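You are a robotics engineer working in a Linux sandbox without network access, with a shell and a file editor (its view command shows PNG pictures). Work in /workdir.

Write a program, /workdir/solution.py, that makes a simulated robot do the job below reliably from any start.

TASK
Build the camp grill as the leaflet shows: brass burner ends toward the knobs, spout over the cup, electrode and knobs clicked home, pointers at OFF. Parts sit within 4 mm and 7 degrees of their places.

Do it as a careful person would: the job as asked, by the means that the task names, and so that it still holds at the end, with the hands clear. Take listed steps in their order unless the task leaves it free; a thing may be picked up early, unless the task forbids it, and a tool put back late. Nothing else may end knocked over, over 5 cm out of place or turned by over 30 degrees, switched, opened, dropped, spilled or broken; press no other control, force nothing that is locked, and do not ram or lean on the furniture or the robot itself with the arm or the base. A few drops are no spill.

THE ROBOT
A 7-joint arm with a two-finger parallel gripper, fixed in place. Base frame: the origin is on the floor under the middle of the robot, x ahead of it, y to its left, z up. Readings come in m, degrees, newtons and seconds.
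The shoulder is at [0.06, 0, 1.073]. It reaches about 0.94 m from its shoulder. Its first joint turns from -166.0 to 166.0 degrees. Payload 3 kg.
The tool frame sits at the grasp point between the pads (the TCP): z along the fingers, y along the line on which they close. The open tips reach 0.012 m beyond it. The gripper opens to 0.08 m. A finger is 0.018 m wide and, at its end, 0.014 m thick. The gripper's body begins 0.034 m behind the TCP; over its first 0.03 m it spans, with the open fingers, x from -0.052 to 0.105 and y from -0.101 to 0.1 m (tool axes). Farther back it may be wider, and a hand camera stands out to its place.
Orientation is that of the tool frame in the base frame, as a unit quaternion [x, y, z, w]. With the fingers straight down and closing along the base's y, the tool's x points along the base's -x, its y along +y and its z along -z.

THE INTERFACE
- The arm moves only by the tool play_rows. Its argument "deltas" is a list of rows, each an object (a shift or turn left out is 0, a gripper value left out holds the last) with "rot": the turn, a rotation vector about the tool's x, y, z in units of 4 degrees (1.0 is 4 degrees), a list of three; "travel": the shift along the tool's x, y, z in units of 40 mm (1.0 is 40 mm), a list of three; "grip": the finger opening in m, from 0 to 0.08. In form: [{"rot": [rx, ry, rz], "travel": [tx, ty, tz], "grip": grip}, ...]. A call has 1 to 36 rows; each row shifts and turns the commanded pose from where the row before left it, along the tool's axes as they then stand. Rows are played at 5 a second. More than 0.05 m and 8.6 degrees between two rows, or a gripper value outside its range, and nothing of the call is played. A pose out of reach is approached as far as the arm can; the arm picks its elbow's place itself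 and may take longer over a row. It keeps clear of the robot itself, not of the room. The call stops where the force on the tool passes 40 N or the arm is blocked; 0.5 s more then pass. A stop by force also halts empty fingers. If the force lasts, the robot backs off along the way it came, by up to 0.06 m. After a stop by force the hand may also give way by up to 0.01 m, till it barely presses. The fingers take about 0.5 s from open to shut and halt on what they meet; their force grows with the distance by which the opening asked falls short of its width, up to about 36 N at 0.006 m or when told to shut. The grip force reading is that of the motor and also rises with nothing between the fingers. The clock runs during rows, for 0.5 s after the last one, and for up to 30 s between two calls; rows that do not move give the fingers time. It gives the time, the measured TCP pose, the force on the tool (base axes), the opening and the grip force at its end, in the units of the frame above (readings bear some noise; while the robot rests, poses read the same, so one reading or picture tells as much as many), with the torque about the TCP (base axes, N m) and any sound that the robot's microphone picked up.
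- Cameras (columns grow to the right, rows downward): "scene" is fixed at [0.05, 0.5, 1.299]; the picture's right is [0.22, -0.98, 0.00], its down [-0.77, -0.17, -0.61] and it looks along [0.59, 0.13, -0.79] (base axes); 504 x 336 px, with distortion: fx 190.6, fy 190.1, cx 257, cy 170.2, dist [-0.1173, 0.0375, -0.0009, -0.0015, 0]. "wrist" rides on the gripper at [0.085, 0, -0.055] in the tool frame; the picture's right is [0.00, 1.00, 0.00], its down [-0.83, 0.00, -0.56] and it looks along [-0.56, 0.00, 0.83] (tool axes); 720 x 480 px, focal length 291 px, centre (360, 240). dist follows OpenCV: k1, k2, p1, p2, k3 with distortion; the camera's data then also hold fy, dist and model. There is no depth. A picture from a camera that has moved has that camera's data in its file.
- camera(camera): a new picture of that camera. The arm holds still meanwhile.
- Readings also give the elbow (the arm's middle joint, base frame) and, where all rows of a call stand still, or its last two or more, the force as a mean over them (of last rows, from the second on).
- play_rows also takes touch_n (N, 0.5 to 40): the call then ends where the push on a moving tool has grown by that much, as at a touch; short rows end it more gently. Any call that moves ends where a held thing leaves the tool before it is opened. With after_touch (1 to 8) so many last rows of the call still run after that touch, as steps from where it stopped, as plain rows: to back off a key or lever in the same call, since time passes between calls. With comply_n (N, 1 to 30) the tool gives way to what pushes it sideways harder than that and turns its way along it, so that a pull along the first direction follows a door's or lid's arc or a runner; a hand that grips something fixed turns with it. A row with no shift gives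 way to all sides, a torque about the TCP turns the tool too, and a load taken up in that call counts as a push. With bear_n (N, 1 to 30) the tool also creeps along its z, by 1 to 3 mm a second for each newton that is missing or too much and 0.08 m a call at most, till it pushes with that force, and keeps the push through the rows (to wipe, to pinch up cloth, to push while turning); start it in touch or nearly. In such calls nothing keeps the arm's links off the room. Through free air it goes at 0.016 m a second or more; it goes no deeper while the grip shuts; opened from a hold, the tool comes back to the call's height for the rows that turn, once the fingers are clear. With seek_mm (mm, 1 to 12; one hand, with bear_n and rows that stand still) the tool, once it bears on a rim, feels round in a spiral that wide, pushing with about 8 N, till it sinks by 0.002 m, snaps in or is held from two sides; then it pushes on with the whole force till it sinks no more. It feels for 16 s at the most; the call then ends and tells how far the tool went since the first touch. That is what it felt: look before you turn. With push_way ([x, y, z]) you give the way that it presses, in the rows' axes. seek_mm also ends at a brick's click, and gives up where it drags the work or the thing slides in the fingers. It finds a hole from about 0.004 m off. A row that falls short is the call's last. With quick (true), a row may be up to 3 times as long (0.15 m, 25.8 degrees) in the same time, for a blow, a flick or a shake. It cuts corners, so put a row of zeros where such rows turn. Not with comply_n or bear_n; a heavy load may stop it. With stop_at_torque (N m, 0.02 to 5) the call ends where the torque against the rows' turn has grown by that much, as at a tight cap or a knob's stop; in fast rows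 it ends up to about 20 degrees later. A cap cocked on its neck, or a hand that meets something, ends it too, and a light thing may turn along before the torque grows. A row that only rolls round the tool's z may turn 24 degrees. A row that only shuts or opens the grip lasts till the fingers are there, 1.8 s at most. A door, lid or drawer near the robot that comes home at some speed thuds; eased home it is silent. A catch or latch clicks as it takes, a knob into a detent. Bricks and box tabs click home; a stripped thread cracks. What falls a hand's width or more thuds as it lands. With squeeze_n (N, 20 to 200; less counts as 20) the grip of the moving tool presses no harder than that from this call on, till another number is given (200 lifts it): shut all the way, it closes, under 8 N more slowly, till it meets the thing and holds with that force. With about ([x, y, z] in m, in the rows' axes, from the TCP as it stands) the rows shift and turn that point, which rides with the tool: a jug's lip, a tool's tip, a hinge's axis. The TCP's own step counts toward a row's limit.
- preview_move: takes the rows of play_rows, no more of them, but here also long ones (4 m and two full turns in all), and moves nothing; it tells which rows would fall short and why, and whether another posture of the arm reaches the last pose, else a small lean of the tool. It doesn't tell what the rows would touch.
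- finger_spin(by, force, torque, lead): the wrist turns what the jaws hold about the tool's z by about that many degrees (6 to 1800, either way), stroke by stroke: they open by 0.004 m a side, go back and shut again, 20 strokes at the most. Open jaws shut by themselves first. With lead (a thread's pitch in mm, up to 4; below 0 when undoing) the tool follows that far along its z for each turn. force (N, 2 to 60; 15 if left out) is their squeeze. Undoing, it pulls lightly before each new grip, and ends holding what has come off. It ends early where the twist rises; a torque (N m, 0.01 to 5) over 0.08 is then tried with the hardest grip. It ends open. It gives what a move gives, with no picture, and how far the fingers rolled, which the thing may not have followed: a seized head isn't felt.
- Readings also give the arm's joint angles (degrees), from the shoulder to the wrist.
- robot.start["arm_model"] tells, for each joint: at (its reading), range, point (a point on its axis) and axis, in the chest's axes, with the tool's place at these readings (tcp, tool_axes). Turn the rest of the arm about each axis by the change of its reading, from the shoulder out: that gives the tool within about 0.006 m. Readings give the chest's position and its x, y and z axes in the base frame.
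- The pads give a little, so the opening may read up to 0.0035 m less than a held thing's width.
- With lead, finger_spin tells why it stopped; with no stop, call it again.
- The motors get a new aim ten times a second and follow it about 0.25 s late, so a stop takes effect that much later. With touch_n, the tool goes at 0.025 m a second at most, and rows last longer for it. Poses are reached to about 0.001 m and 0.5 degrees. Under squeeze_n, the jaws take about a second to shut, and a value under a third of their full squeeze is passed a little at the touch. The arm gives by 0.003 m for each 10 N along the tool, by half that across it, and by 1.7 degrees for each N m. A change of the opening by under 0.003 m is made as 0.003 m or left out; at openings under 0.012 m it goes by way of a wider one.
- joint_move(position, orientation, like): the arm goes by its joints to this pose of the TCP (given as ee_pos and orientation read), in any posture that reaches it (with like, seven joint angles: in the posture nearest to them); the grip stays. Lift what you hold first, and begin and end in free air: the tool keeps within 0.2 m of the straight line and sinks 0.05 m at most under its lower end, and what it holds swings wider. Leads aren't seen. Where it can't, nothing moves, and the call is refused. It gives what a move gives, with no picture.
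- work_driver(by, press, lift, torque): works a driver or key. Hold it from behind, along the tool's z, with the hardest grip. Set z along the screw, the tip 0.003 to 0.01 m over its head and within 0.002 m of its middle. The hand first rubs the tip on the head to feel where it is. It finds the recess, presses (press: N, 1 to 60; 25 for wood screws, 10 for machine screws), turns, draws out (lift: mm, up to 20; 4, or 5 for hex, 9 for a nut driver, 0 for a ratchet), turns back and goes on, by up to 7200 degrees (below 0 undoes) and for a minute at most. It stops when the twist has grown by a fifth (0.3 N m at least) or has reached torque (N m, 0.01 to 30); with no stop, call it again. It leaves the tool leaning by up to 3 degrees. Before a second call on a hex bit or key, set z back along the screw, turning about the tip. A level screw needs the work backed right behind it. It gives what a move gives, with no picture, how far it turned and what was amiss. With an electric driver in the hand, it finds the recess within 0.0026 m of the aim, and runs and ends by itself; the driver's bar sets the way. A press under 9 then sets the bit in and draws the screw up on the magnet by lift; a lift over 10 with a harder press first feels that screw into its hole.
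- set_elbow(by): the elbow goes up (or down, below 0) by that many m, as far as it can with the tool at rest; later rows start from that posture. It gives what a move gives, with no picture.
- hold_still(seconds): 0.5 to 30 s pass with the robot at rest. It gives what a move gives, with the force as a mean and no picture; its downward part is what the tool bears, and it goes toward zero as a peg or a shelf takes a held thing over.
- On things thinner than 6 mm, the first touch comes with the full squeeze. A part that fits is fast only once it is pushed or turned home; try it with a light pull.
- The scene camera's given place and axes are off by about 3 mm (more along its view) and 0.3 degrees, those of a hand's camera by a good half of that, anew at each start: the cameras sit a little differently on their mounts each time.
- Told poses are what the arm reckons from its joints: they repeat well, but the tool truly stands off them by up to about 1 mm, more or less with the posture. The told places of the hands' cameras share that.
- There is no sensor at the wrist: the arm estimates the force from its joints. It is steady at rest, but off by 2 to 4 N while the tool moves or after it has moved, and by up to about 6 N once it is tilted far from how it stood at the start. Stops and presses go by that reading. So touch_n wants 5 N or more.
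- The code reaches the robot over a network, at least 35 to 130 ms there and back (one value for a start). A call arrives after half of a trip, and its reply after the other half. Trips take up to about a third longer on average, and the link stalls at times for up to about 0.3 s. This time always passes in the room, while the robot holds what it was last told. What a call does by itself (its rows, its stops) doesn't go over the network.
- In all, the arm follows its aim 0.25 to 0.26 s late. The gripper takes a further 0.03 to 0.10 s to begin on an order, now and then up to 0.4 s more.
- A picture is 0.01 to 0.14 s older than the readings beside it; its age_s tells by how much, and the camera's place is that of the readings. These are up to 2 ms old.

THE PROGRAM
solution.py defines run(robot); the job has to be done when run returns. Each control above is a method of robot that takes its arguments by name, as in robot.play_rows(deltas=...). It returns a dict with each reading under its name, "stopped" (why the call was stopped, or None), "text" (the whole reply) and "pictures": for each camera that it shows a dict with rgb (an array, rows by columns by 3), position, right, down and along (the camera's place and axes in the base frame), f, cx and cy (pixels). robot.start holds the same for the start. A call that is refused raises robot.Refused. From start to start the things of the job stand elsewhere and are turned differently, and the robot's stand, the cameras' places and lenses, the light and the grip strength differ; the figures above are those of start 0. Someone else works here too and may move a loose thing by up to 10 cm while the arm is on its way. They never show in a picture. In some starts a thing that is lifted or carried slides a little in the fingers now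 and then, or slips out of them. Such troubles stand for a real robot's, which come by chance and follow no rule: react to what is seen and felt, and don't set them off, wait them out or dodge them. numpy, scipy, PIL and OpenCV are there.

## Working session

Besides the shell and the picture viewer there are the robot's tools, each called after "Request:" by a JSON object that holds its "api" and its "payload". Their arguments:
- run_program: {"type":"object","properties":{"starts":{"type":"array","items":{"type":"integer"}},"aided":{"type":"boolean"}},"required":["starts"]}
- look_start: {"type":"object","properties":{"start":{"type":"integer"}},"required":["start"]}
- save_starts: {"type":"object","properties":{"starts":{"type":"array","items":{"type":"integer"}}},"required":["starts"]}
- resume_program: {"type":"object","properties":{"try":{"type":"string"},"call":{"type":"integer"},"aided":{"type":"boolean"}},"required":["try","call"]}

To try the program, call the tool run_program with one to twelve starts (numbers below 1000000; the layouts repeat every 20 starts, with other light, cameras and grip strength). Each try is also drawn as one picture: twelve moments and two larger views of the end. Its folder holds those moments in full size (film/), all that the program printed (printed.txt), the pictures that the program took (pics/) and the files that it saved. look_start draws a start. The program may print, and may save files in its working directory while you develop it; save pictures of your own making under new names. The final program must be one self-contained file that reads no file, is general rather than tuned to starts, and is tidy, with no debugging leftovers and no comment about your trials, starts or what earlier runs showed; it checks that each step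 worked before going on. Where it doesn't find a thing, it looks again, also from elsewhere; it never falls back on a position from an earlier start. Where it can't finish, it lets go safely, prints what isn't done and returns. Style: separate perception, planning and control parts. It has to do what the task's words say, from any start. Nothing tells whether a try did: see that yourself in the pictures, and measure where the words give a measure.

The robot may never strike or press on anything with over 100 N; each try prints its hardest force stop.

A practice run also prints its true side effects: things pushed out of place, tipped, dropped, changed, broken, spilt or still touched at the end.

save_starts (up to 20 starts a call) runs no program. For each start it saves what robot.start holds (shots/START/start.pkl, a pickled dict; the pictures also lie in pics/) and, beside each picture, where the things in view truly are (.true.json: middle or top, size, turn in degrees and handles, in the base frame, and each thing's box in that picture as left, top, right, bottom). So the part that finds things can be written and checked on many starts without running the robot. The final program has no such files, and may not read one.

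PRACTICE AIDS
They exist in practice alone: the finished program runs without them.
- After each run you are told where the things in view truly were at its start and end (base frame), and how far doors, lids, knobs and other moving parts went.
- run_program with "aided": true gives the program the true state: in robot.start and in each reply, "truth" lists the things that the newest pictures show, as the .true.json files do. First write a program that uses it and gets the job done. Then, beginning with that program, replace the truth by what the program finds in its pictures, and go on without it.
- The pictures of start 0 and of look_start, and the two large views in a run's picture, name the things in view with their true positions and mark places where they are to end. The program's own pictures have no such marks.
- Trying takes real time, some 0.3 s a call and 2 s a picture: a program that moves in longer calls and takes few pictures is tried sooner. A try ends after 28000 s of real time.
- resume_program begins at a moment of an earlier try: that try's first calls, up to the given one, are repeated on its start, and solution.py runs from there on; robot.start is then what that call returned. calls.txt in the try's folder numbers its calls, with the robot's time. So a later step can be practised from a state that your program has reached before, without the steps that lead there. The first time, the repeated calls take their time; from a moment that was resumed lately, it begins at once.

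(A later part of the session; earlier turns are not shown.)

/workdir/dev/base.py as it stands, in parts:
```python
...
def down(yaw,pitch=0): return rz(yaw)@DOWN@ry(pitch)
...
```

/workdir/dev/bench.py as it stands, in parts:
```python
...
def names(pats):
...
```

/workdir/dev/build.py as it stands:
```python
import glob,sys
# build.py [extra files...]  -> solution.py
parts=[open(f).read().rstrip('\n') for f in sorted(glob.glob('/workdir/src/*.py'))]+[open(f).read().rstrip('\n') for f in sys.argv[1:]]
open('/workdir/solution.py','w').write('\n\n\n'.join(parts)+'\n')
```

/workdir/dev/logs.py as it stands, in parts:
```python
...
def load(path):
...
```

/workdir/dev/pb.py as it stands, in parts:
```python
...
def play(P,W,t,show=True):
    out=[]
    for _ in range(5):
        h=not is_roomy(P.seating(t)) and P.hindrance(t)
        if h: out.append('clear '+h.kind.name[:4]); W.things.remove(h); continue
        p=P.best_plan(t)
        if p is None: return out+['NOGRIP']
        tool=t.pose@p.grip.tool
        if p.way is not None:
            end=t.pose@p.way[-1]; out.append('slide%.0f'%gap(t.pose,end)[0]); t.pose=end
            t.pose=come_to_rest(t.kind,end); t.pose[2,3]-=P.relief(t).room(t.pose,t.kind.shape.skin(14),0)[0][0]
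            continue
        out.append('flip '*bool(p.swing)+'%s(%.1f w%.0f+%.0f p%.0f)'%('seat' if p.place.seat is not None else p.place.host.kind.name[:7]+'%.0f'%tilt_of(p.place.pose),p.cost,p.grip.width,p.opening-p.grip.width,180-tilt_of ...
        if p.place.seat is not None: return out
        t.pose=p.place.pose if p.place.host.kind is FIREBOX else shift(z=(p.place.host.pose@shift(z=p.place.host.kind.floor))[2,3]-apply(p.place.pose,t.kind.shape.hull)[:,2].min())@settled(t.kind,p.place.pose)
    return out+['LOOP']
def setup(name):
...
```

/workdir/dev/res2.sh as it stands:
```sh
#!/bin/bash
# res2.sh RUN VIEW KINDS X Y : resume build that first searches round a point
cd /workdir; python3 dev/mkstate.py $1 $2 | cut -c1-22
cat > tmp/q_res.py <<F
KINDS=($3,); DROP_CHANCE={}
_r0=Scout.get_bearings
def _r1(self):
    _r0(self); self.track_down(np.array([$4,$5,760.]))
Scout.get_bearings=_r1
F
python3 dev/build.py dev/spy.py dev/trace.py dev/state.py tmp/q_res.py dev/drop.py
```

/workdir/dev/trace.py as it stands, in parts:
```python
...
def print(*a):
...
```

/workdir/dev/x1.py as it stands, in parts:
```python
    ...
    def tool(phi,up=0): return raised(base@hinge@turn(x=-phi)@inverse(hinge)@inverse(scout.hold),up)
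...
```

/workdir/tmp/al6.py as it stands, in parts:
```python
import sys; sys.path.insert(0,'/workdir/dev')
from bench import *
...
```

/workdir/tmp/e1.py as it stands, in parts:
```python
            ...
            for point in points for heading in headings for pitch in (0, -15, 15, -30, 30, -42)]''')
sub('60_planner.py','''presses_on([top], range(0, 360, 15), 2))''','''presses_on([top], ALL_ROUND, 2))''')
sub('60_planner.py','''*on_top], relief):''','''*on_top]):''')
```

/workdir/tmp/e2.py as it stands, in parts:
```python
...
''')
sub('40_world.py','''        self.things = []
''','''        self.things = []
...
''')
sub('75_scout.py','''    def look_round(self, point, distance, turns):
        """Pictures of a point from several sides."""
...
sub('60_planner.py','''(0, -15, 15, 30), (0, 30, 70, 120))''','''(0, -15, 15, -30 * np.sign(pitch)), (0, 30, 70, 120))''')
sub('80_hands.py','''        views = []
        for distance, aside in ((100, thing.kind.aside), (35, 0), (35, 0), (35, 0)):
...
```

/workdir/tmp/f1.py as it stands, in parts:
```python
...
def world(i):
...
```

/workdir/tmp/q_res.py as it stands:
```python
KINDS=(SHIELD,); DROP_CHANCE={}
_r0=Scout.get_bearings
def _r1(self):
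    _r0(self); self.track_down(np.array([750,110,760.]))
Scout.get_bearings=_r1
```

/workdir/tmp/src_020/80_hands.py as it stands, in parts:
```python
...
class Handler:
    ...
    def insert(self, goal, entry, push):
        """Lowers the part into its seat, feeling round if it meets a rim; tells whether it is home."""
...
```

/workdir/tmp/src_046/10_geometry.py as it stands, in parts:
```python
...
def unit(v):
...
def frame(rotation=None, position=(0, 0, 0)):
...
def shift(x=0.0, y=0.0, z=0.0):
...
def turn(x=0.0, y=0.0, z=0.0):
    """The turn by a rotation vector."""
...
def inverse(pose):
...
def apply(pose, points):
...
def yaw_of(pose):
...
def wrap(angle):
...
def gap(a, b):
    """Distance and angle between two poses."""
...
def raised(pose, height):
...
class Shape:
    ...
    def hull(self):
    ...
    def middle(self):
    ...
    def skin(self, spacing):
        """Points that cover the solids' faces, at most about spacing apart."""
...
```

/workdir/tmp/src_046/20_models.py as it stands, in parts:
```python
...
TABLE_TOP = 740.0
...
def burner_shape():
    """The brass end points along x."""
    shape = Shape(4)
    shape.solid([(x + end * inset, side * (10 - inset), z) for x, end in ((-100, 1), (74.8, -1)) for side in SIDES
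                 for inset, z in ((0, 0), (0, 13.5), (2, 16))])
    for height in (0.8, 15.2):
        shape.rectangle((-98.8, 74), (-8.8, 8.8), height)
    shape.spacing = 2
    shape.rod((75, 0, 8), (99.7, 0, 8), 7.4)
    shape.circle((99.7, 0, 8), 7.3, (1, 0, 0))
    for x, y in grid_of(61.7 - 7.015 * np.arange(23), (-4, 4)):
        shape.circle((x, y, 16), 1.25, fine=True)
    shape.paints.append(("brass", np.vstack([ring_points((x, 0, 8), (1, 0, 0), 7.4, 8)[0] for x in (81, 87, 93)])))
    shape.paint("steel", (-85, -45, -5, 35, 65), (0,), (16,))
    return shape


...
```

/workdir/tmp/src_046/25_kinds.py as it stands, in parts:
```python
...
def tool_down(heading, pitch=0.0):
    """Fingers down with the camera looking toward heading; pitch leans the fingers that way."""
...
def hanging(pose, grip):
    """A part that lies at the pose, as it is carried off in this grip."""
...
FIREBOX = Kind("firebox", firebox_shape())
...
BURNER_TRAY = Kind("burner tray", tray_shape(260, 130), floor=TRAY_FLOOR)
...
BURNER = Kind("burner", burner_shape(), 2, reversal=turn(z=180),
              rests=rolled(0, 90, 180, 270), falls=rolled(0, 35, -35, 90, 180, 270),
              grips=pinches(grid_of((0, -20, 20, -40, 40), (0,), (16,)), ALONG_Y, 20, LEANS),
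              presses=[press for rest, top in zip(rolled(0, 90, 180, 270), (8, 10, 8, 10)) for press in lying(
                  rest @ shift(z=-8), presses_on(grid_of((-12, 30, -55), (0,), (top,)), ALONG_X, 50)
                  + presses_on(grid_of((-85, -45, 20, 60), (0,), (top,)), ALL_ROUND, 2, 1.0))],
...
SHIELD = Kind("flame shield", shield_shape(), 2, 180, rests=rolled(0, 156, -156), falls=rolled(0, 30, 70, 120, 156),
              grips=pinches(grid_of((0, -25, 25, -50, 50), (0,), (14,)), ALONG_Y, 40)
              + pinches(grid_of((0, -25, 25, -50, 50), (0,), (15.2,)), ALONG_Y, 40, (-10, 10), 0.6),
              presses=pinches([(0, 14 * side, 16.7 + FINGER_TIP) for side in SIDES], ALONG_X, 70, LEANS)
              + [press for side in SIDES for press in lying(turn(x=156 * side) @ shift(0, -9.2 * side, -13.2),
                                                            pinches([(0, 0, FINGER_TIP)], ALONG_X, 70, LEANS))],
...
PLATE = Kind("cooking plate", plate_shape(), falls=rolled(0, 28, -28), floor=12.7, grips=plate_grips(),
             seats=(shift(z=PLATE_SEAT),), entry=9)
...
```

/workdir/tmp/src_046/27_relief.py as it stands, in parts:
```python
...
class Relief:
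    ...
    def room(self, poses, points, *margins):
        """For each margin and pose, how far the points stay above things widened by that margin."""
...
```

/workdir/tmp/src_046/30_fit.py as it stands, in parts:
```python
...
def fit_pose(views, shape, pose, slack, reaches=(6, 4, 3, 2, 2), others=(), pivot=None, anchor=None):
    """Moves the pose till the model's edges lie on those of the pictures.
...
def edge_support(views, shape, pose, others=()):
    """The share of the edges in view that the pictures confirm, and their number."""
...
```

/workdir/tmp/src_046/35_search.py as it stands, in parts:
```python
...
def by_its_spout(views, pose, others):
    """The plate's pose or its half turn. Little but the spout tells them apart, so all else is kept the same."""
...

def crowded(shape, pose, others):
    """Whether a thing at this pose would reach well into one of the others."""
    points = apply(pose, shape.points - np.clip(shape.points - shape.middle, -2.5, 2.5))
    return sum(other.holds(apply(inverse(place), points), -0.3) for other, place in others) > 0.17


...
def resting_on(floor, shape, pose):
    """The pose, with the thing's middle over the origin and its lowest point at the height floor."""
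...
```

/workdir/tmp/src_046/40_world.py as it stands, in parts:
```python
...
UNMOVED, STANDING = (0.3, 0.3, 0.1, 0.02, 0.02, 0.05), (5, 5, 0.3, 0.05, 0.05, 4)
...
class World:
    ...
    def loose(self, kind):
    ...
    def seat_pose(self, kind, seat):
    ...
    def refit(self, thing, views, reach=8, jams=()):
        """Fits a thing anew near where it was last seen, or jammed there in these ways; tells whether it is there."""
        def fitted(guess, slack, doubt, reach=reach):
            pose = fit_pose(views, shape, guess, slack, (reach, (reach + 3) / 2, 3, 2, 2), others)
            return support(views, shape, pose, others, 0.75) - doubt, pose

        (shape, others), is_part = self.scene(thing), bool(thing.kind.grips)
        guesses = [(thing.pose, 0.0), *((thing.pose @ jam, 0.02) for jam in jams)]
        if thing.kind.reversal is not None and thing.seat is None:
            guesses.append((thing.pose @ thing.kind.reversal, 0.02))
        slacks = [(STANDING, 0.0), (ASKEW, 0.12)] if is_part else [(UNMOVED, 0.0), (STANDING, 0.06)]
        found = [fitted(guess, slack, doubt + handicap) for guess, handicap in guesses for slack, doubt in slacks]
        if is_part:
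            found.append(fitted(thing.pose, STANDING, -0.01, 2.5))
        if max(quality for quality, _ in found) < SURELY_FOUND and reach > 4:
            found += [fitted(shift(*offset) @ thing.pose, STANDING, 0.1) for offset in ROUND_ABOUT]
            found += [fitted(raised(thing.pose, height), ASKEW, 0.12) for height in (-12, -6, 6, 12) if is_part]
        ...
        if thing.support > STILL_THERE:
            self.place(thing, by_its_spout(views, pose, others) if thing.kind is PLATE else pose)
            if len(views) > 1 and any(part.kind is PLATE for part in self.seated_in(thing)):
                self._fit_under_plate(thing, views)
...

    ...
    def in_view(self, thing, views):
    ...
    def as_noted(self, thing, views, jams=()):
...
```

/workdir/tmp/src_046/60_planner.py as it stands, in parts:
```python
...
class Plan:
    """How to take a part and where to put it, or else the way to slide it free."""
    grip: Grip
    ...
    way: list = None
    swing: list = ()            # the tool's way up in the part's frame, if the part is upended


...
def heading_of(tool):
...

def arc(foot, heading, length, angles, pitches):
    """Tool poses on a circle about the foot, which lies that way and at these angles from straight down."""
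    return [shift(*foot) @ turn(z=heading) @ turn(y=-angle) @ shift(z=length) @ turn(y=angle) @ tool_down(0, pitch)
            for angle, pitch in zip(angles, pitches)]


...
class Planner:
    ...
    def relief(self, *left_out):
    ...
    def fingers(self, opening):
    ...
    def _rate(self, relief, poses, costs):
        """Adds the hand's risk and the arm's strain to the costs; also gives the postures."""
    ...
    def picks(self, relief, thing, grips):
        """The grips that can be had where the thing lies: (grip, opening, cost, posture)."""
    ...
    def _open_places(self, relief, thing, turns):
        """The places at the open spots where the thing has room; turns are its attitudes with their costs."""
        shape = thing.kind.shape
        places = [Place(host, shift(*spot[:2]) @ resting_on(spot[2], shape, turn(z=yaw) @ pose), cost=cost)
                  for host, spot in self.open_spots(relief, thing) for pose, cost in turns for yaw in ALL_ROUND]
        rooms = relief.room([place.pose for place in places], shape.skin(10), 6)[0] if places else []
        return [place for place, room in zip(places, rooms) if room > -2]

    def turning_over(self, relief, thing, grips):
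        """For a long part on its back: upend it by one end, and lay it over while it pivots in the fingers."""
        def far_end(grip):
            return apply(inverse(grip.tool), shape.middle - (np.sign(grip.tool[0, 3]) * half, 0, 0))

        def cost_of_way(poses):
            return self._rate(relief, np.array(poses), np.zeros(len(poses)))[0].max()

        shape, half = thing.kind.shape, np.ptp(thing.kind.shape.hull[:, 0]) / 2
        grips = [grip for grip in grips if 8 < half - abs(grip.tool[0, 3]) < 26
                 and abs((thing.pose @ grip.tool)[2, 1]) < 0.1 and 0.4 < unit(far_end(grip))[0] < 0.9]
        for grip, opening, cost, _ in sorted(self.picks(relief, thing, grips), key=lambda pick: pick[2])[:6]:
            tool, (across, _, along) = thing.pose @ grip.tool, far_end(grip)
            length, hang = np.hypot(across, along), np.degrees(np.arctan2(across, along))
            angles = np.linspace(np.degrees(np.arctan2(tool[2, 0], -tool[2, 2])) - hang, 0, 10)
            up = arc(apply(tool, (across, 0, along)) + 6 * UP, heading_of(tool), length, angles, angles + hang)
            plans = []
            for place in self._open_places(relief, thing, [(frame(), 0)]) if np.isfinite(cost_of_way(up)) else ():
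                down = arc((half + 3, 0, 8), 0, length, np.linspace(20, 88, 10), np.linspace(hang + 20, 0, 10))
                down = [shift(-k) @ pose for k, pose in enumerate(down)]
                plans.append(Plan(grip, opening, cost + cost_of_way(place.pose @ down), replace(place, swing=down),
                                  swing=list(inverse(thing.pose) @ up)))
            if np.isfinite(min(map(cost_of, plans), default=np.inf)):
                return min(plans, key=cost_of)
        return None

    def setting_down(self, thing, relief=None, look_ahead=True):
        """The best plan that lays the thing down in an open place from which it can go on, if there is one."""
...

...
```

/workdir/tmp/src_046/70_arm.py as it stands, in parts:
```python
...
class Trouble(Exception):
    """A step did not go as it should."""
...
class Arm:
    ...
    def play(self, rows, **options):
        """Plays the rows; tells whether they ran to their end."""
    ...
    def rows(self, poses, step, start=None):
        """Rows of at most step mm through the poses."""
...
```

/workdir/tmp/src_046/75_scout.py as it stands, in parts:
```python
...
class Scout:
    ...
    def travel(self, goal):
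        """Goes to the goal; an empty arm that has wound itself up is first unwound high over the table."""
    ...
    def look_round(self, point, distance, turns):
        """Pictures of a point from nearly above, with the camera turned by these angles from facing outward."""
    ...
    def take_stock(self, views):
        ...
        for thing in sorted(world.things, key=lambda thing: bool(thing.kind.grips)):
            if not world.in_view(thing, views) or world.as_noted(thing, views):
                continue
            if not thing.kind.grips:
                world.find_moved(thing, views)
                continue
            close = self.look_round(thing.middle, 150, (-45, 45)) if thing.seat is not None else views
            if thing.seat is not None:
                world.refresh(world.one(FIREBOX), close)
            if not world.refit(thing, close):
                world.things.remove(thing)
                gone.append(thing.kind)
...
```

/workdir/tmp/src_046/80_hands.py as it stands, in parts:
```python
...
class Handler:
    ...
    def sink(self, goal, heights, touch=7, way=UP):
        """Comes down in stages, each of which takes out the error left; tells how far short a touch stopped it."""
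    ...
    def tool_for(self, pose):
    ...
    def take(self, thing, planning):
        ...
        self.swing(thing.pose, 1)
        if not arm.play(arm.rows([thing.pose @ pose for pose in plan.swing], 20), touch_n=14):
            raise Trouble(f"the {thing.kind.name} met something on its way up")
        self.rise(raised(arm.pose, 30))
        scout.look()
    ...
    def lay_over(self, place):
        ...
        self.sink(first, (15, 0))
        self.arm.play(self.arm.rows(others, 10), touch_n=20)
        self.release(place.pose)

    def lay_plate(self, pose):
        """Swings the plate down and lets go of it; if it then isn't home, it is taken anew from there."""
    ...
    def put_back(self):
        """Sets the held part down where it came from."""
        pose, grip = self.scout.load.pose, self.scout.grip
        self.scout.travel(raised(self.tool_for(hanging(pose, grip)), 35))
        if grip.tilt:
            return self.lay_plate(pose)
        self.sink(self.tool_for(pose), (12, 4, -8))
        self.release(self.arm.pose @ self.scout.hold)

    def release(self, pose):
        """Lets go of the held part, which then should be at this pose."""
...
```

```bash
cd /workdir; cat > tmp/e47.py <<'E'
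import sys; sys.path.insert(0,'/workdir/dev'); from ed import sub
sub('20_models.py','61.7 - 7.015 * np.arange(23)','61.7 - HOLE_PITCH * np.arange(23)')
sub('35_search.py','''def crowded(shape''','''def by_its_ends(views, pose, others):
    """The burner's pose or one that is off by a hole or two. Little but its ends tells them apart."""
    shifted = [fit_pose(views, BURNER.shape, pose @ shift(holes * HOLE_PITCH), STANDING, (2.5, 2.5, 2, 2), others)
               for holes in (-2, -1, 1, 2)]
    return max([pose, *shifted], key=lambda candidate: edge_support(views, BURNER.shape, candidate, others)[0]
               + 0.005 * (candidate is pose))


def crowded(shape''')
sub('40_world.py','''            self.place(thing, by_its_spout(views, pose, others) if thing.kind is PLATE else pose)
''','''            if thing.kind is BURNER and (thing.seat is None or gap(pose, thing.pose)[0] > 3):
                pose = by_its_ends(views, pose, others)
            self.place(thing, by_its_spout(views, pose, others) if thing.kind is PLATE else pose)
''')
sub('75_scout.py','''            if not world.in_view(thing, views) or world.as_noted(thing, views):
                continue
''','''            noted, close = thing.pose, views
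            if not world.in_view(thing, views) or world.as_noted(thing, views):
                continue
''')
sub('75_scout.py','''            close = self.look_round(thing.middle, 150, (-45, 45)) if thing.seat is not None else views
            if thing.seat is not None:
''','''            if thing.seat is not None:
                thing.pose = noted
                close = self.look_round(thing.middle, 150, (-45, 45))
''')
sub('80_hands.py','''        """Sets the held part down where it came from."""
        pose, grip = self.scout.load.pose, self.scout.grip
        self.scout.travel(raised(self.tool_for(hanging(pose, grip)), 35))
        if grip.tilt:
            return self.lay_plate(pose)
        self.sink(self.tool_for(pose), (12, 4, -8))
        self.release(self.arm.pose @ self.scout.hold)
''','''        """Sets the held part down where it came from, or right here if there is no way back."""
        arm, pose, grip = self.arm, self.scout.load.pose, self.scout.grip
        try:
            self.scout.travel(raised(self.tool_for(hanging(pose, grip)), 35))
        except NoWay:
            goal = raised(arm.pose, -self.planner.relief().room(arm.pose, self.scout.body(), 0)[0, 0])
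        else:
            if grip.tilt:
                return self.lay_plate(pose)
            goal = self.tool_for(pose)
        self.sink(goal, (12, 4, -8))
        self.release(arm.pose @ self.scout.hold)
''')
sub('80_hands.py','''        if not arm.play(arm.rows([thing.pose @ pose for pose in plan.swing], 20), touch_n=14):
            raise Trouble(f"the {thing.kind.name} met something on its way up")
''','')
sub('80_hands.py','touch_n=20)\n        self.release(place.pose)','touch_n=25)\n        self.release(place.pose)')
sub('60_planner.py','''    swing: list = ()            # the tool's way up in the part's frame, if the part is upended
''','')
sub('60_planner.py','''def arc(foot, heading, length, angles, pitches):
    """Tool poses on a circle about the foot, which lies that way and at these angles from straight down."""
    return [shift(*foot) @ turn(z=heading) @ turn(y=-angle) @ shift(z=length) @ turn(y=angle) @ tool_down(0, pitch)
            for angle, pitch in zip(angles, pitches)]
''','''def laying_over(foot, far_end):
    """Tool poses that set a part's far end, told in the tool frame, on the foot and then lay the part down.

    The part pivots in the fingers. Its end is drawn along a little, so that it can't jam on the floor.
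    """
    length, hang = np.hypot(*far_end[::2]), np.degrees(np.arctan2(*far_end[::2]))
    angles = np.linspace(25, 88, 10)
    return [shift(*foot) @ shift(drawn) @ turn(y=-angle) @ shift(z=length) @ turn(y=angle) @ tool_down(0, pitch)
            for angle, drawn, pitch in zip(angles, np.linspace(6, -6, 10), np.interp(angles, (40, 88), (hang + 25, 0)))]
''')
s=open('/workdir/src/60_planner.py').read()
a=s.index('    def turning_over('); b=s.index('    def setting_down(')
s=s[:a]+'''    def turning_over(self, relief, thing, grips):
        """For a long part on its back: take it by one end, stand it on the other and lay it over."""
        def far_end(grip):
            return apply(inverse(grip.tool), shape.middle - (np.sign(grip.tool[0, 3]) * half, 0, 0))

        def cost_of_way(poses):
            return self._rate(relief, np.array(poses), np.zeros(len(poses)))[0].max()

        shape, half = thing.kind.shape, np.ptp(thing.kind.shape.hull[:, 0]) / 2
        grips = [grip for grip in grips if 8 < half - abs(grip.tool[0, 3]) < 26
                 and abs((thing.pose @ grip.tool)[2, 1]) < 0.1 and 0.4 < unit(far_end(grip))[0] < 0.9]
        places = self._open_places(relief, thing, [(frame(), 0)])
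        for grip, opening, cost, joints in sorted(self.picks(relief, thing, grips), key=lambda pick: pick[2])[:8]:
            start, way = raised(thing.pose @ grip.tool, 30), laying_over((half, 0, 8), far_end(grip))
            body = self.body(grip.width, (shape, inverse(grip.tool)))
            plans = [Plan(grip, opening, cost + cost_of_way(place.pose @ way)
                          + abs(wrap(yaw_of(place.pose) - heading_of(start))) / 90, replace(place, swing=way))
                     for place in places]
            for plan in sorted((plan for plan in plans if np.isfinite(plan.cost)), key=cost_of)[:4]:
                routes = self.routes(start, joints, raised(plan.place.pose @ way[0], 40), body, relief)
                if np.isfinite(cost_of_way(routes[0])):
                    return plan
        return None

'''+s[b:]
open('/workdir/src/60_planner.py','w').write(s)
E
python3 tmp/e47.py; sed -n 1,12p src/20_models.py; grep -n "^[A-Z_, ]* = " src/20_models.py; cat src/50_kinematics.py; ls tmp/cases | tr '\n' ' ' | cut -c1-1500
```

```text
# ----------------------------------------------------------------------------
# Models: each thing has its origin in the middle of its underside
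# ----------------------------------------------------------------------------

TABLE_TOP = 740.0
TRAY_FLOOR = 4.0
SIDES = (-1, 1)
POSTS = [(95 * end, 78 * side) for end in SIDES for side in SIDES]
POST_TOP = 82
FINGER_TIP = 12.0
GUARD_SEATS = {130: [planar(127.8 * end, 0, 60, 90) for end in SIDES], 190: [shift(0, 97.8, 60)]}     # by length
GUARD_CLIPS = {130: [(-20, 142), (20, 105)], 190: [(0, 142)]}
5:TABLE_TOP = 740.0
6:TRAY_FLOOR = 4.0
7:SIDES = (-1, 1)
8:POSTS = [(95 * end, 78 * side) for end in SIDES for side in SIDES]
9:POST_TOP = 82
10:FINGER_TIP = 12.0
11:GUARD_SEATS = {130: [planar(127.8 * end, 0, 60, 90) for end in SIDES], 190: [shift(0, 97.8, 60)]}     # by length
12:GUARD_CLIPS = {130: [(-20, 142), (20, 105)], 190: [(0, 142)]}
# ----------------------------------------------------------------------------
# Planning: the arm's kinematics
# ----------------------------------------------------------------------------

class Kinematics:
    """The arm as seven turning axes; works on many postures at once."""

    def __init__(self, model, chest):
        self.zero = np.array(model["at"], float)
        self.low, self.high = np.array(model["range"], float).T
        self.axes = unit(model["axis"])
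        self.anchors = 1000 * (np.array(model["point"]) + chest)
        rotation = Rotation.from_matrix(np.array(model["tool_axes"]).T).as_matrix()
        self.home = frame(rotation, 1000 * (np.array(model["tcp"]) + chest))
        self.cross = np.cross(np.eye(3)[None], self.axes[:, None])

    def forward(self, joints):
        """Tool poses, and a point on each joint's axis with its direction."""
        angles = np.radians(np.atleast_2d(joints) - self.zero)
        rotation = np.tile(np.eye(3), (len(angles), 1, 1))
        position = np.zeros((len(angles), 3))
        anchors, axes = [], []
        for k in range(7):
            anchors.append(rotation @ self.anchors[k] + position)
            axes.append(rotation @ self.axes[k])
            angle = angles[:, k, None, None]
            cross = self.cross[k]
            rotation = rotation @ (np.eye(3) + np.sin(angle) * cross + (1 - np.cos(angle)) * (cross @ cross))
            position = anchors[-1] - rotation @ self.anchors[k]
        poses = np.tile(np.eye(4), (len(angles), 1, 1))
        poses[:, :3, :3] = rotation @ self.home[:3, :3]
        poses[:, :3, 3] = rotation @ self.home[:3, 3] + position
        return poses, np.stack(anchors, 1), np.stack(axes, 1)

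    def refine(self, targets, joints, steps=40, margin=3.0):
        """Joint angles for the targets near the given ones, and how far each falls short."""
        targets, joints = np.asarray(targets), np.array(joints, float)
        for step in range(steps + 1):
            poses, anchors, axes = self.forward(joints)
            swing = Rotation.from_matrix(targets[:, :3, :3] @ poses[:, :3, :3].transpose(0, 2, 1)).as_rotvec()
            error = np.c_[(targets[:, :3, 3] - poses[:, :3, 3]) / 300, swing]
            if step == steps:
                return joints, 300 * np.linalg.norm(error, axis=1)
            jacobian = np.concatenate([np.cross(axes, poses[:, None, :3, 3] - anchors) / 300, axes], 2)
            room = np.minimum(joints - self.low, self.high - joints) - margin
            give = np.clip(room / 15, 0.05, 1.0)[:, :, None] * jacobian
            solver = give @ np.linalg.inv(jacobian.transpose(0, 2, 1) @ give + 1e-3 * np.eye(6))
            wish = np.zeros_like(joints)
            if step < steps - 10:
                wish[:, 2] = -0.3 * np.radians(joints[:, 2])
                wish += np.radians(np.clip(self.low + 25 - joints, 0, None) - np.clip(joints - self.high + 25, 0, None))
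            change = wish + (solver @ (error - (wish[:, None] @ jacobian)[:, 0])[:, :, None])[:, :, 0]
            change /= np.maximum(1, np.abs(change).max(1, keepdims=True) / 0.35)
            joints = np.clip(joints + np.degrees(change), self.low + margin, self.high - margin)

    def solve(self, targets):
        """Elbow-up postures for the targets, and how far each falls short."""
        targets = np.asarray(targets)
        offset = targets[:, :3, 3] - 200 * targets[:, :3, 2] - self.anchors[0]
        seeds = np.tile([0.0, 15, 0, 115, 0, 50, 0], (len(targets), 1))
        seeds[:, 0] = np.degrees(np.arctan2(offset[:, 1], offset[:, 0]))
        heading = np.degrees(np.arctan2(-targets[:, 0, 1], targets[:, 1, 1]))
        middle = (self.low[6] + self.high[6]) / 2
        seeds[:, 6] = np.clip(middle + wrap(seeds[:, 0] - heading - middle), self.low[6] + 5, self.high[6] - 5)
        return self.refine(targets, seeds)

    def strain(self, joints):
        """Zero for an easy posture; grows near the joints' ends and at full stretch."""
        room = np.minimum(joints - self.low, self.high - joints)
        cramped = (np.clip(1 - room / 20, 0, None) ** 2).sum(-1)
        stretched = np.clip((55 - joints[..., 3]) / 20, 0, None) ** 2
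        return cramped + stretched + 0.3 * (joints[..., 2] / 60) ** 2 + 0.1 * (joints[..., 6] / 180) ** 2
024_1_0.pkl 024_3_0.pkl 025_11_0.pkl 025_11_1.pkl 025_14_0.pkl 025_14_1.pkl 025_14_2.pkl 025_3_0.pkl 025_3_1.pkl 025_3_2.pkl 025_5_0.pkl 026_13_0.pkl 026_13_1.pkl 026_13_2.pkl 026_13_3.pkl 026_13_4.pkl 026_13_5.pkl 026_13_6.pkl 026_16_0.pkl 026_16_1.pkl 026_16_2.pkl 026_16_3.pkl 026_16_4.pkl 026_16_5.pkl 026_16_6.pkl 026_18_0.pkl 026_18_1.pkl 026_18_2.pkl 026_18_3.pkl 026_18_4.pkl 026_18_5.pkl 026_18_6.pkl 026_18_7.pkl 026_19_0.pkl 026_19_1.pkl 027_0_0.pkl 027_0_1.pkl 027_0_2.pkl 027_0_3.pkl 027_0_4.pkl 027_0_5.pkl 027_12_0.pkl 027_12_1.pkl 027_12_2.pkl 027_12_3.pkl 027_12_4.pkl 027_12_5.pkl 027_12_6.pkl 027_12_7.pkl 027_15_0.pkl 027_15_1.pkl 027_15_2.pkl 027_15_3.pkl 027_15_4.pkl 027_17_0.pkl 027_17_1.pkl 027_17_2.pkl 027_17_3.pkl 027_17_4.pkl 027_17_5.pkl 027_17_6.pkl 027_17_7.pkl 027_1_0.pkl 027_1_1.pkl 027_1_2.pkl 027_1_3.pkl 027_1_4.pkl 027_1_5.pkl 027_1_6.pkl 027_1_7.pkl 027_6_0.pkl 027_6_1.pkl 027_6_2.pkl 027_6_3.pkl 027_6_4.pkl 027_6_5.pkl 027_6_6.pkl 027_6_7.pkl 027_7_0.pkl 027_7_1.pkl 027_7_2.pkl 027_7_3.pkl 027_7_4.pkl 027_7_5.pkl 027_8_0.pkl 027_8_1.pkl 027_8_2.pkl 027_8_3.pkl 027_8_4.pkl 027_8_5.pkl 027_8_6.pkl 028_1_0.pkl 028_1_1.pkl 028_1_2.pkl 028_1_3.pkl 028_1_4.pkl 028_1_5.pkl 028_1_6.pkl 028_1_7.pkl 028_3_0.pkl 028_3_1.pkl 028_3_2.pkl 028_3_3.pkl 028_3_4.pkl 028_3_5.pkl 028_3_6.pkl 028_3_7.pkl 028_5_0.pkl 028_5_1.pkl 028_5_2.pkl 028_5_3.pkl 028_5_4.pkl 028_5_5.pkl 028_5_6.pkl 028_5_7.pkl 028_8_0.pkl 028_8_1.pkl 028_8_2.pkl 028_8_3.pkl 028_8_4.pkl 028_8_5.pk
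```

```bash
cd /workdir; sed -i 's/^FINGER_TIP = 12.0$/FINGER_TIP = 12.0\nHOLE_PITCH = 7.015/' src/20_models.py; python3 dev/build.py; python3 dev/lint.py; sed -i "s/bool(p.swing)/bool(len(p.place.swing))/" dev/pb.py
cat > tmp/flip.py <<'E'
import sys; sys.path.insert(0,'/workdir/dev')
from pb import *
def one(a):
    name,seed=a; n,W,P,t=setup(name); rng=np.random.default_rng(seed)
    rel=P.relief(t)
    if seed%2:
        # the other shield is already seated
        o=[x for x in W.loose(SHIELD) if x is not t]
        if o: o[0].pose=W.seat_pose(SHIELD,0); o[0].seat=0
        rel=P.relief(t)
    for _ in range(500):
        a,b=W.one(BURNER_TRAY).middle,W.one(FIREBOX).middle; c=a+rng.random()*(b-a)+rng.normal(0,40,3)
        p=shift(c[0],c[1])@resting_on(0,SHIELD.shape,turn(z=rng.uniform(0,360))@turn(x=156))
        sk=SHIELD.shape.skin(6); r=rel.room(raised(p,1000),sk,0)[0][0]; p=raised(p,1000-r)
        low=apply(p,SHIELD.shape.hull)[:,2].min()
        if low<TABLE_TOP+5.5 and not any(np.abs(apply(inverse(W.one(FIREBOX).pose),apply(p,SHIELD.shape.middle))[:2]).max()<100 for _ in (0,)): break
    t.pose=p; t0=time.process_time()
    return f"{name} {seed} {t.middle.round()} "+' '.join(play(P,W,t))+' %.0fs'%(time.process_time()-t0)
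if __name__=='__main__':
    cv2.setNumThreads(1)
    N=names(['flame shield']) or names(['shield']); print(len(N))
    N=N[::max(1,len(N)//10)][:10]
    with mp.Pool(2) as Q:
        for s in Q.imap(one,[(n,k) for n in N for k in (0,1)]): print(s,flush=True)
E
grep -n "def names" -A6 dev/bench.py; cd dev; export OMP_NUM_THREADS=1; timeout 550 python3 ../tmp/flip.py
```

```text
unknown attrs set()
long lines 0 lines 2653
11:def names(pats):
12-    out=[]
13-    for f in sorted(glob.glob('/workdir/tmp/cases/*.pkl')):
14-        nm=os.path.basename(f)[:-4]; n=pickle.load(open(f,'rb'))
15-        if n['close'] and (not pats or any(nm.startswith(p) or (not p[0].isdigit() and p in n['kind']) for p in pats)): out.append((n['kind'],nm))
16-    return [nm for _,nm in sorted(out)]
17-def err(kind,p,T):
28
026_13_2 0 [610. 145. 753.] flip burner 0(9.4 w5+14 p45) seat(0.9 w40+14 p0) 6s
026_13_2 1 [581. 150. 753.] burner 156(18.9 w5+14 p15) flip burner 0(9.6 w5+14 p30) seat(0.9 w40+14 p0) 25s
026_13_4 0 [551. 168. 753.] burner 156(19.2 w41+14 p15) flip burner 0(9.7 w5+14 p45) seat(0.9 w40+14 p0) 24s
026_13_4 1 [581. 150. 753.] burner 156(18.9 w5+14 p15) flip burner 0(9.6 w5+14 p30) seat(0.9 w40+14 p0) 25s
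026_16_3 0 [512. 141. 753.] burner 156(19.2 w6+14 p0) flip burner 0(10.0 w5+14 p30) seat(0.7 w40+14 p0) 24s
026_16_3 1 [543. 121. 753.] flip burner 0(9.2 w5+14 p45) seat(0.7 w40+14 p0) 6s
026_18_4 0 [618. 101. 753.] flip burner 0(12.2 w41+14 p30) seat(0.9 w40+14 p0) 6s
026_18_4 1 [650.  82. 753.] burner 156(18.9 w5+14 p15) flip burner 0(9.6 w5+14 p30) seat(0.9 w40+14 p0) 26s
027_12_3 0 [538. 152. 753.] flip burner 0(9.4 w5+14 p45) seat(0.5 w40+14 p0) 6s
027_12_3 1 [509. 155. 753.] burner 156(18.8 w5+14 p15) flip burner 0(9.6 w5+14 p30) seat(0.7 w40+14 p0) 24s
027_15_0 0 [685. 226. 753.] flip burner 0(11.1 w5+5 p30) seat(0.7 w40+14 p0) 6s
027_15_0 1 [655. 227. 753.] burner 156(18.9 w5+14 p15) flip burner 0(9.6 w5+14 p30) seat(0.7 w40+14 p0) 24s
027_17_3 0 [571. 119. 753.] flip burner 0(9.4 w5+14 p45) seat(0.5 w40+14 p0) 6s
027_17_3 1 [543. 122. 753.] flip burner 0(9.2 w5+14 p45) seat(0.7 w40+14 p0) 5s
027_1_3 0 [677. 151. 753.] flip burner 0(9.6 w5+14 p30) seat(0.4 w40+14 p0) 6s
027_1_3 1 [649. 154. 753.] burner 156(18.9 w5+14 p15) flip burner 0(9.6 w5+14 p30) seat(0.7 w40+14 p0) 26s
027_6_3 0 [717. 120. 753.] burner 156(18.8 w41+14 p12) flip burner 0(9.6 w5+14 p30) seat(0.4 w40+14 p0) 18s
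027_6_3 1 [688. 122. 753.] burner 156(19.1 w41+14 p12) flip burner 0(9.7 w5+14 p45) seat(0.7 w40+14 p0) 34s
027_7_3 0 [784. 117. 753.] burner 156(19.4 w41+14 p12) flip burner 0(9.9 w5+14 p30) seat(0.4 w40+14 p0) 25s
027_7_3 1 [755. 122. 753.] flip burner 0(9.2 w5+14 p45) seat(0.7 w40+14 p0) 6s
```

```bash
cd /workdir; cat > tmp/e48.py <<'E'
import sys; sys.path.insert(0,'/workdir/dev'); from ed import sub
sub('60_planner.py','''        shape, half = thing.kind.shape, np.ptp(thing.kind.shape.hull[:, 0]) / 2
        grips = [grip for grip in grips if 8 < half - abs(grip.tool[0, 3]) < 26
''','''        shape = thing.kind.shape
        half, half_width, _ = np.ptp(shape.hull, axis=0) / 2
        grips = [grip for grip in grips if 8 < half - abs(grip.tool[0, 3]) < 26 and grip.width > 1.8 * half_width
''')
E
python3 tmp/e48.py; python3 dev/build.py; cd dev; export OMP_NUM_THREADS=1; timeout 570 python3 ../tmp/flip.py
```

```text
28
026_13_2 0 [610. 145. 753.] burner 156(19.4 w41+14 p12) flip burner 0(10.5 w41+14 p30) seat(0.8 w40+14 p0) 25s
026_13_2 1 [581. 150. 753.] burner 156(18.9 w5+14 p15) flip burner 0(10.5 w41+14 p30) seat(0.9 w40+14 p0) 25s
026_13_4 0 [551. 168. 753.] burner 156(20.0 w2+14 p12) flip burner 0(10.9 w41+14 p30) seat(0.9 w40+14 p0) 39s
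026_13_4 1 [581. 150. 753.] burner 156(18.9 w5+14 p15) flip burner 0(10.5 w41+14 p30) seat(0.9 w40+14 p0) 24s
026_16_3 0 [512. 141. 753.] burner 156(19.2 w6+14 p0) flip burner 0(10.9 w41+14 p30) seat(0.7 w40+14 p0) 23s
026_16_3 1 [543. 121. 753.] burner 156(18.3 w5+14 p15) flip burner 0(10.5 w41+14 p30) seat(0.7 w40+14 p0) 18s
026_18_4 0 [618. 101. 753.] flip burner 0(12.2 w41+14 p30) seat(0.9 w40+14 p0) 5s
026_18_4 1 [650.  82. 753.] burner 156(18.9 w5+14 p15) flip burner 0(10.5 w41+14 p30) seat(0.9 w40+14 p0) 25s
027_12_3 0 [538. 152. 753.] burner 156(19.4 w41+14 p12) flip burner 0(10.5 w41+14 p30) seat(0.6 w40+14 p0) 26s
027_12_3 1 [509. 155. 753.] burner 156(18.8 w5+14 p15) flip burner 0(10.5 w41+14 p30) seat(0.7 w40+14 p0) 24s
027_15_0 0 [685. 226. 753.] burner 156(19.7 w41+14 p12) flip burner 0(10.5 w41+14 p30) seat(0.7 w40+14 p0) 25s
027_15_0 1 [655. 227. 753.] burner 156(18.9 w5+14 p15) flip burner 0(10.5 w41+14 p30) seat(0.7 w40+14 p0) 25s
027_17_3 0 [571. 119. 753.] burner 156(19.4 w41+14 p12) flip burner 0(10.5 w41+14 p30) seat(0.6 w40+14 p0) 25s
027_17_3 1 [543. 122. 753.] burner 156(18.3 w5+14 p15) flip burner 0(10.5 w41+14 p30) seat(0.7 w40+14 p0) 19s
027_1_3 0 [677. 151. 753.] burner 156(19.4 w41+14 p12) flip burner 0(10.5 w41+14 p30) seat(0.5 w40+14 p0) 26s
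027_1_3 1 [649. 154. 753.] burner 156(18.9 w5+14 p15) flip burner 0(10.5 w41+14 p30) seat(0.7 w40+14 p0) 25s
027_6_3 0 [717. 120. 753.] burner 156(19.4 w41+14 p12) flip burner 0(10.9 w41+14 p30) seat(0.4 w40+14 p0) 25s
027_6_3 1 [688. 122. 753.] burner 156(18.7 w41+14 p12) burner 156(18.7 w41+14 p12) burner 156(18.7 w41+14 p12) burner 156(18.7 w41+14 p12) burner 156(18.7 w41+14 p12) LOOP 182s
027_7_3 0 [784. 117. 753.] burner 156(19.4 w41+14 p12) flip burner 0(10.8 w41+14 p30) seat(0.4 w40+14 p0) 25s
027_7_3 1 [755. 122. 753.] burner 156(18.3 w5+14 p15) burner 156(18.0 w5+14 p15) burner 156(18.0 w5+14 p15) burner 156(18.0 w5+14 p15) burner 156(18.0 w5+14 p15) LOOP 203s
```

```bash
cd /workdir; bash dev/res2.sh 046_start1 25 SHIELD 459 418
```

```text
resume at call 147 [('
```

Request:
{"api": "resume_program", "payload": {"try": "046_start1", "call": 147, "aided": true}}

```text
start 1: the program ran to its end; ended at 566 s after 177 calls; force stops 0; side effects: none; picture: runs/047_start1/film.png
truly, at the start (base frame, m): camp grill firebox middle [0.445, 0.368, 0.781], turned -47.0 degrees; burner tube middle [0.585, 0.062, 0.752], turned -45.0 degrees; flame shield middle [0.665, 0.141, 0.753], turned -45.0 degrees; burner tube middle [0.622, 0.098, 0.752], turned -45.0 degrees; flame shield middle [0.714, 0.191, 0.753], turned -45.0 degrees; long wind guard middle [0.323, 0.712, 0.778], turned -45.0 degrees; short wind guard middle [0.765, 0.27, 0.778], turned -45.0 degrees; short wind guard middle [0.767, 0.216, 0.778], turned -45.0 degrees; small grease cup middle [0.189, 0.455, 0.762], turned -45.0 degrees; small cooking plate middle [0.231, 0.619, 0.759], turned -45.0 degrees; camp grill knob middle [0.057, 0.587, 0.758], turned -45.0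 degrees; camp grill knob middle [0.105, 0.56, 0.758], turned -39.0 degrees; white spark electrode middle [0.147, 0.521, 0.75], turned -145.0 degrees; burner tray middle [0.679, 0.156, 0.751], turned -45.0 degrees
truly, at the end (base frame, m): camp grill firebox middle [0.445, 0.368, 0.781], turned -47.0 degrees; flame shield middle [0.407, 0.369, 0.801], turned -47.0 degrees; flame shield middle [0.472, 0.431, 0.801], turned -47.0 degrees; long wind guard middle [0.323, 0.712, 0.778], turned -45.0 degrees; short wind guard middle [0.765, 0.27, 0.778], turned -45.0 degrees; short wind guard middle [0.767, 0.216, 0.778], turned -45.0 degrees; small grease cup middle [0.189, 0.455, 0.762], turned -45.0 degrees; small cooking plate middle [0.231, 0.619, 0.759], turned -45.0 degrees; camp grill knob middle [0.057, 0.587, 0.758], turned -45.0 degrees; camp grill knob middle [0.105, 0.56, 0.758], turned -39.0 degrees; white spark electrode middle [0.147, 0.521, 0.75], turned -145.0 degrees; camp grill leaflet middle [0.76, 0.533, 0.873], turned -37.0 degrees; burner tray middle [0.679, 0.156, 0.751], turned -45.0 degrees; camp grill plate tray middle [0.223, 0.612, 0.751], turned -45.0 degrees
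flame shield down | grill is built
```

```bash
cd /workdir; cut -c1-190 runs/047_start1/trace.txt | head -70
```

```text
[15|v3] stray flame shield [('0.83', array([458.3, 418.2, 805.6]), '127 174'), ('-0.02', array([631.7, 290. , 744.4]), '33 59')] TRUE [([0.459, 0.418, 0.805], -53.0, 174), ([0.714, 0.191, 0.
[26|v5] q [  21   26   26  112  -11   56 -163]
[28|v6] stray flame shield [('0.79', array([458.5, 418.1, 805.3]), '127 174')] TRUE [([0.459, 0.418, 0.805], -53.0, 174), ([0.714, 0.191, 0.753], -45.0, 0)]
[28|v6] refit firebox 0.84 [ 0.2 -0.  -0.1 -0.  -0.   0. ] z740.2
[28|v6] refit leaflet 0.79 [-0.1  0.1  0.  -0.  -0.   0. ] z740.1
[28|v6] refit plate tray 0.70 [-0.1  0.1 -0.   0.   0.  -0. ] z739.8
[28|v6] refit burner tray 0.80 [ 0.2  0.2  0.2 -0.   0.   0. ] z740.4
[28|v6] refit long wind guard 0.66 [-1.6 -3.5  0.1  0.  -0.   2.6] z743.7
[28|v6] refit cooking plate 0.74 [-0.2  0.1 -0.2 -0.   0.  -0.2] z743.3
[28|v6] refit burner 0.82 [ 0.   0.  -0.1  0.  -0.  -0. ] z769.7
[28|v6] refit flame shield 0.83 [ 0.  -0.  -0.2 -0.   0.   0. ] z814.9
[36|v8] refit firebox 0.83 [-0.1 -0.2  0.1 -0.  -0.   0. ] z740.3
[36|v8] refit plate tray 0.66 [-0.3 -0.3  0.   0.  -0.   0.1] z739.8
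[36|v8] refit cooking plate 0.71 [-0.1 -0.3  0.1  0.  -0.   0. ] z743.4
[36|v8] refit electrode 0.81 [-0.6 -0.  -0.6 -0.   0.6  0. ] z750.5
[36|v8] refit burner 0.86 [ 0.  -0.1 -0.2  0.  -0.  -0. ] z769.6
[36|v8] refit flame shield 0.86 [ 0.9 -0.   0.8 -0.   0.  -0. ] z814.2
[36|v8] plan flame shield ('8.0 o54.6 w40.6', array([-93.3,   0.3,   1.7]), 'h-53', 'p30', None, ('burner tray', None, 0))
[36|v8] hindrance None
[36|v8] plan flame shield ('8.0 o54.6 w40.6', array([-93.3,   0.3,   1.7]), 'h-53', 'p30', None, ('burner tray', None, 0))
[40|v9] refit flame shield 0.82 [-1.5 -0.1  0.2  0.   0.   0. ] z813.9
[40|v9] plan flame shield ('8.0 o54.6 w40.6', array([-93.3,   0.3,   1.7]), 'h-53', 'p30', None, ('burner tray', None, 0))
[44|v10] refit flame shield 0.83 [-0.2 -0.   0.   0.   0.  -0. ] z813.9
[44|v10] plan flame shield ('8.0 o54.6 w40.6', array([-93.3,   0.3,   1.7]), 'h-53', 'p30', None, ('burner tray', None, 0))
[47|v10] sink 6 err [-0.2 -0.2  5.7] [ 0.2 -0.2  0. ] F [ 0.4  0.9 -0.9] None
[49|v10] sink 0 err [0.1 0.1 0.1] [ 0.   0.2 -0.1] F [-0.3  0.2 -0.1] None
[51|v10] closed o40.2 F [-0.2  1.7 -0.9]
[54|v11] hold 0.79 [-0.6 -0.  -0.5  0.  -0.3 -0.1] o40.2 F [-1.4  0.  -2.4]
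[58|v11] q [ 150  -36 -151  104   58   88 -134]
[60|v11] sink 0 err [-0.3 -0.1  0.3] [-0.1 -0.1  0.1] F [-2.3 -0.3 -3.2] None
[66|v12] refit burner tray 0.75 [-0.4  0.1  0.3  0.   0.  -0.1] z740.7
[66|v12] refit flame shield 0.84 [ 1.6  0.2 -0.1  0.  -0.  -0.3] z744.3
[66|v12] >> flame shield set down on the way
[66|v12] plan flame shield ('0.4 o54.0 w40.0', array([ 0.,  0., 14.]), 'h105', 'p0', None, ('firebox', 0, 0))
[70|v12] unwound [ 51.   4.  -6. 100.   0.  76.  -0.] None
[74|v13] refit flame shield 0.88 [-1.   0.4 -0.3  0.   0.  -0.1] z744.1
[74|v13] plan flame shield ('0.4 o54.0 w40.0', array([ 0.,  0., 14.]), 'h105', 'p0', None, ('firebox', 0, 0))
[78|v14] refit flame shield 0.87 [ 0.6  0.  -0.3 -0.  -0.   0. ] z743.8
[78|v14] plan flame shield ('0.4 o54.0 w40.0', array([ 0.,  0., 14.]), 'h105', 'p0', None, ('firebox', 0, 0))
[81|v14] sink 6 err [0.  0.7 5.8] [-0.1  0.1 -0.2] F [-0.1 -1.   0.2] None
[83|v14] sink 0 err [-0.3  0.2 -0.2] [ 0.2 -0.4 -0.2] F [0.2 1.8 0.5] None
[85|v14] closed o39.6 F [1.3 2.4 0. ]
[88|v15] hold 0.80 [-0.   0.1 -0.1 -0.1  0.1  0. ] o39.6 F [-0.4 -1.  -2.1]
[92|v16] hold 0.83 [-0.   0.1 -0.   0.2  0.1  0.1] o39.6 F [ 2.4 -0.4 -1.7]
[92|v16] refit firebox 0.67 [ 0.1  0.1 -0.3 -0.  -0.   0. ] z740.0
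[94|v16] sink 20 err [ 0.2 -0.1 20.2] [ 0.2 -0.2 -0.2] F [ 0.5  1.2 -0.8] None
[96|v17] hold 0.87 [-0.   0.  -0.1  0.1 -0.  -0. ] o39.6 F [ 0.5  1.  -0.8]
[96|v17] refit firebox 0.69 [-0.   0.3  0.2  0.   0.  -0. ] z740.2
[100|v17] sink -5 err [ 0.4 -0.1  0.1] [ 0.1 -0.1  0.1] F [0.6 0.2 0. ] stopped in row 6: the force on
[100|v17] lower True short 0.1 clicks 0
[105|v18] refit firebox 0.76 [-0.1 -0.3 -0.1  0.  -0.   0. ] z740.1
[105|v18] refit flame shield 0.89 [-0.2  0.1 -0.3 -0.  -0.   0.2] z792.1
[105|v18] >> flame shield in place
[105|v18] seat flame shield [0.6 0.4 0. ]
[114|v20] refit burner tray 0.79 [-0.2 -0.1 -0.3 -0.   0.   0.1] z740.4
[114|v20] refit short wind guard 0.87 [-0.3  0.1 -0.1  0.   0.   0.1] z744.1
[114|v20] refit short wind guard 0.70 [-0.2  0.  -0.3 -0.   0.  -0.6] z743.7
[114|v20] refit flame shield 0.91 [ 0.4  0.2 -0.2  0.   0.   0.1] z743.7
[114|v20] plan flame shield ('12.0 o70.0 w70.0', array([  0. , -14. ,  28.7]), 'h45', 'p0', 13, None)
[114|v20] hindrance None
[114|v20] plan flame shield ('12.0 o70.0 w70.0', array([  0. , -14. ,  28.7]), 'h45', 'p0', 13, None)
[118|v21] refit flame shield 0.91 [ 0.1 -0.1  0.   0.  -0.   0. ] z743.7
[118|v21] plan flame shield ('12.7 o70.0 w70.0', array([  0. , -14. ,  28.7]), 'h45', 'p0', 14, None)
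[122|v22] refit flame shield 0.87 [-0.   0.1  0.2  0.  -0.  -0. ] z743.9
[122|v22] plan flame shield ('12.7 o70.0 w70.0', array([  0. , -14. ,  28.7]), 'h45', 'p0', 14, None)
[126|v22] sink -5 err [ 0.4  0.5 -0.4] [ 0.1  0.1 -0.1] F [-0.6  1.2  1.7] stopped in row 7: the force on
[130|v22] plan flame shield ('0.5 o54.0 w40.0', array([ 0.,  0., 14.]), 'h-45', 'p0', None, ('firebox', 1, 0))
[134|v23] refit flame shield 0.88 [-0.5 -0.8 -0.4 -0.  -0.   0.5] z744.6
[134|v23] plan flame shield ('0.5 o54.0 w40.0', array([ 0.,  0., 14.]), 'h-44', 'p0', None, ('firebox', 1, 0))
[138|v24] refit flame shield 0.84 [-0.5 -0.1 -0.5 -0.  -0.   0. ] z744.1
```

```bash
cd /workdir; bash dev/res2.sh 046_start12 25 SHIELD 340 367
```

```text
resume at call 145 [('
```

Request:
{"api": "resume_program", "payload": {"try": "046_start12", "call": 145, "aided": true}}

```text
start 12: the program ran to its end; ended at 730 s after 208 calls; force stops 0; side effects: none; picture: runs/048_start12/film.png
truly, at the start (base frame, m): camp grill firebox middle [0.314, 0.373, 0.781], turned -45.0 degrees; burner tube middle [0.444, 0.062, 0.752], turned -45.0 degrees; flame shield middle [0.523, 0.141, 0.753], turned -45.0 degrees; burner tube middle [0.48, 0.098, 0.752], turned -45.0 degrees; flame shield middle [0.573, 0.191, 0.753], turned -45.0 degrees; long wind guard middle [0.182, 0.712, 0.778], turned -45.0 degrees; short wind guard middle [0.624, 0.27, 0.778], turned -45.0 degrees; short wind guard middle [0.626, 0.216, 0.778], turned -45.0 degrees; small grease cup middle [0.047, 0.455, 0.762], turned -45.0 degrees; small cooking plate middle [0.089, 0.619, 0.759], turned -45.0 degrees; camp grill knob middle [-0.085, 0.587, 0.758], turned -45.0 degrees; camp grill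 knob middle [-0.021, 0.544, 0.758], turned 128.0 degrees; white spark electrode middle [-0.001, 0.503, 0.768], turned -45.0 degrees; camp grill leaflet middle [0.487, 0.644, 0.873], turned -41.0 degrees; camp grill plate tray middle [0.081, 0.612, 0.751], turned -45.0 degrees
truly, at the end (base frame, m): camp grill firebox middle [0.314, 0.373, 0.781], turned -45.0 degrees; burner tube middle [0.275, 0.372, 0.777], turned -45.0 degrees; flame shield middle [0.468, 0.109, 0.753], turned -77.0 degrees; burner tube middle [0.34, 0.436, 0.777], turned -45.0 degrees; flame shield middle [0.573, 0.191, 0.753], turned -45.0 degrees; long wind guard middle [0.182, 0.712, 0.778], turned -45.0 degrees; short wind guard middle [0.624, 0.27, 0.778], turned -45.0 degrees; short wind guard middle [0.626, 0.216, 0.778], turned -45.0 degrees; small grease cup middle [0.047, 0.455, 0.762], turned -45.0 degrees; small cooking plate middle [0.089, 0.619, 0.759], turned -45.0 degrees; camp grill knob middle [-0.085, 0.587, 0.758], turned -45.0 degrees; camp grill knob middle [-0.021, 0.544, 0.758], turned 128.0 degrees; white spark electrode middle [-0.001, 0.503, 0.768], turned -45.0 degrees; camp grill leaflet middle [0.487, 0.644, 0.873], turned -41.0 degrees; burner tray middle [0.537, 0.156, 0.751], turned -45.0 degrees; camp grill plate tray middle [0.081, 0.612, 0.751], turned -45.0 degrees
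a part slipped from fingers | a part slipped from fingers | flame shield NOGRIP | WRITTEN OFF flame shield | grill is built
```

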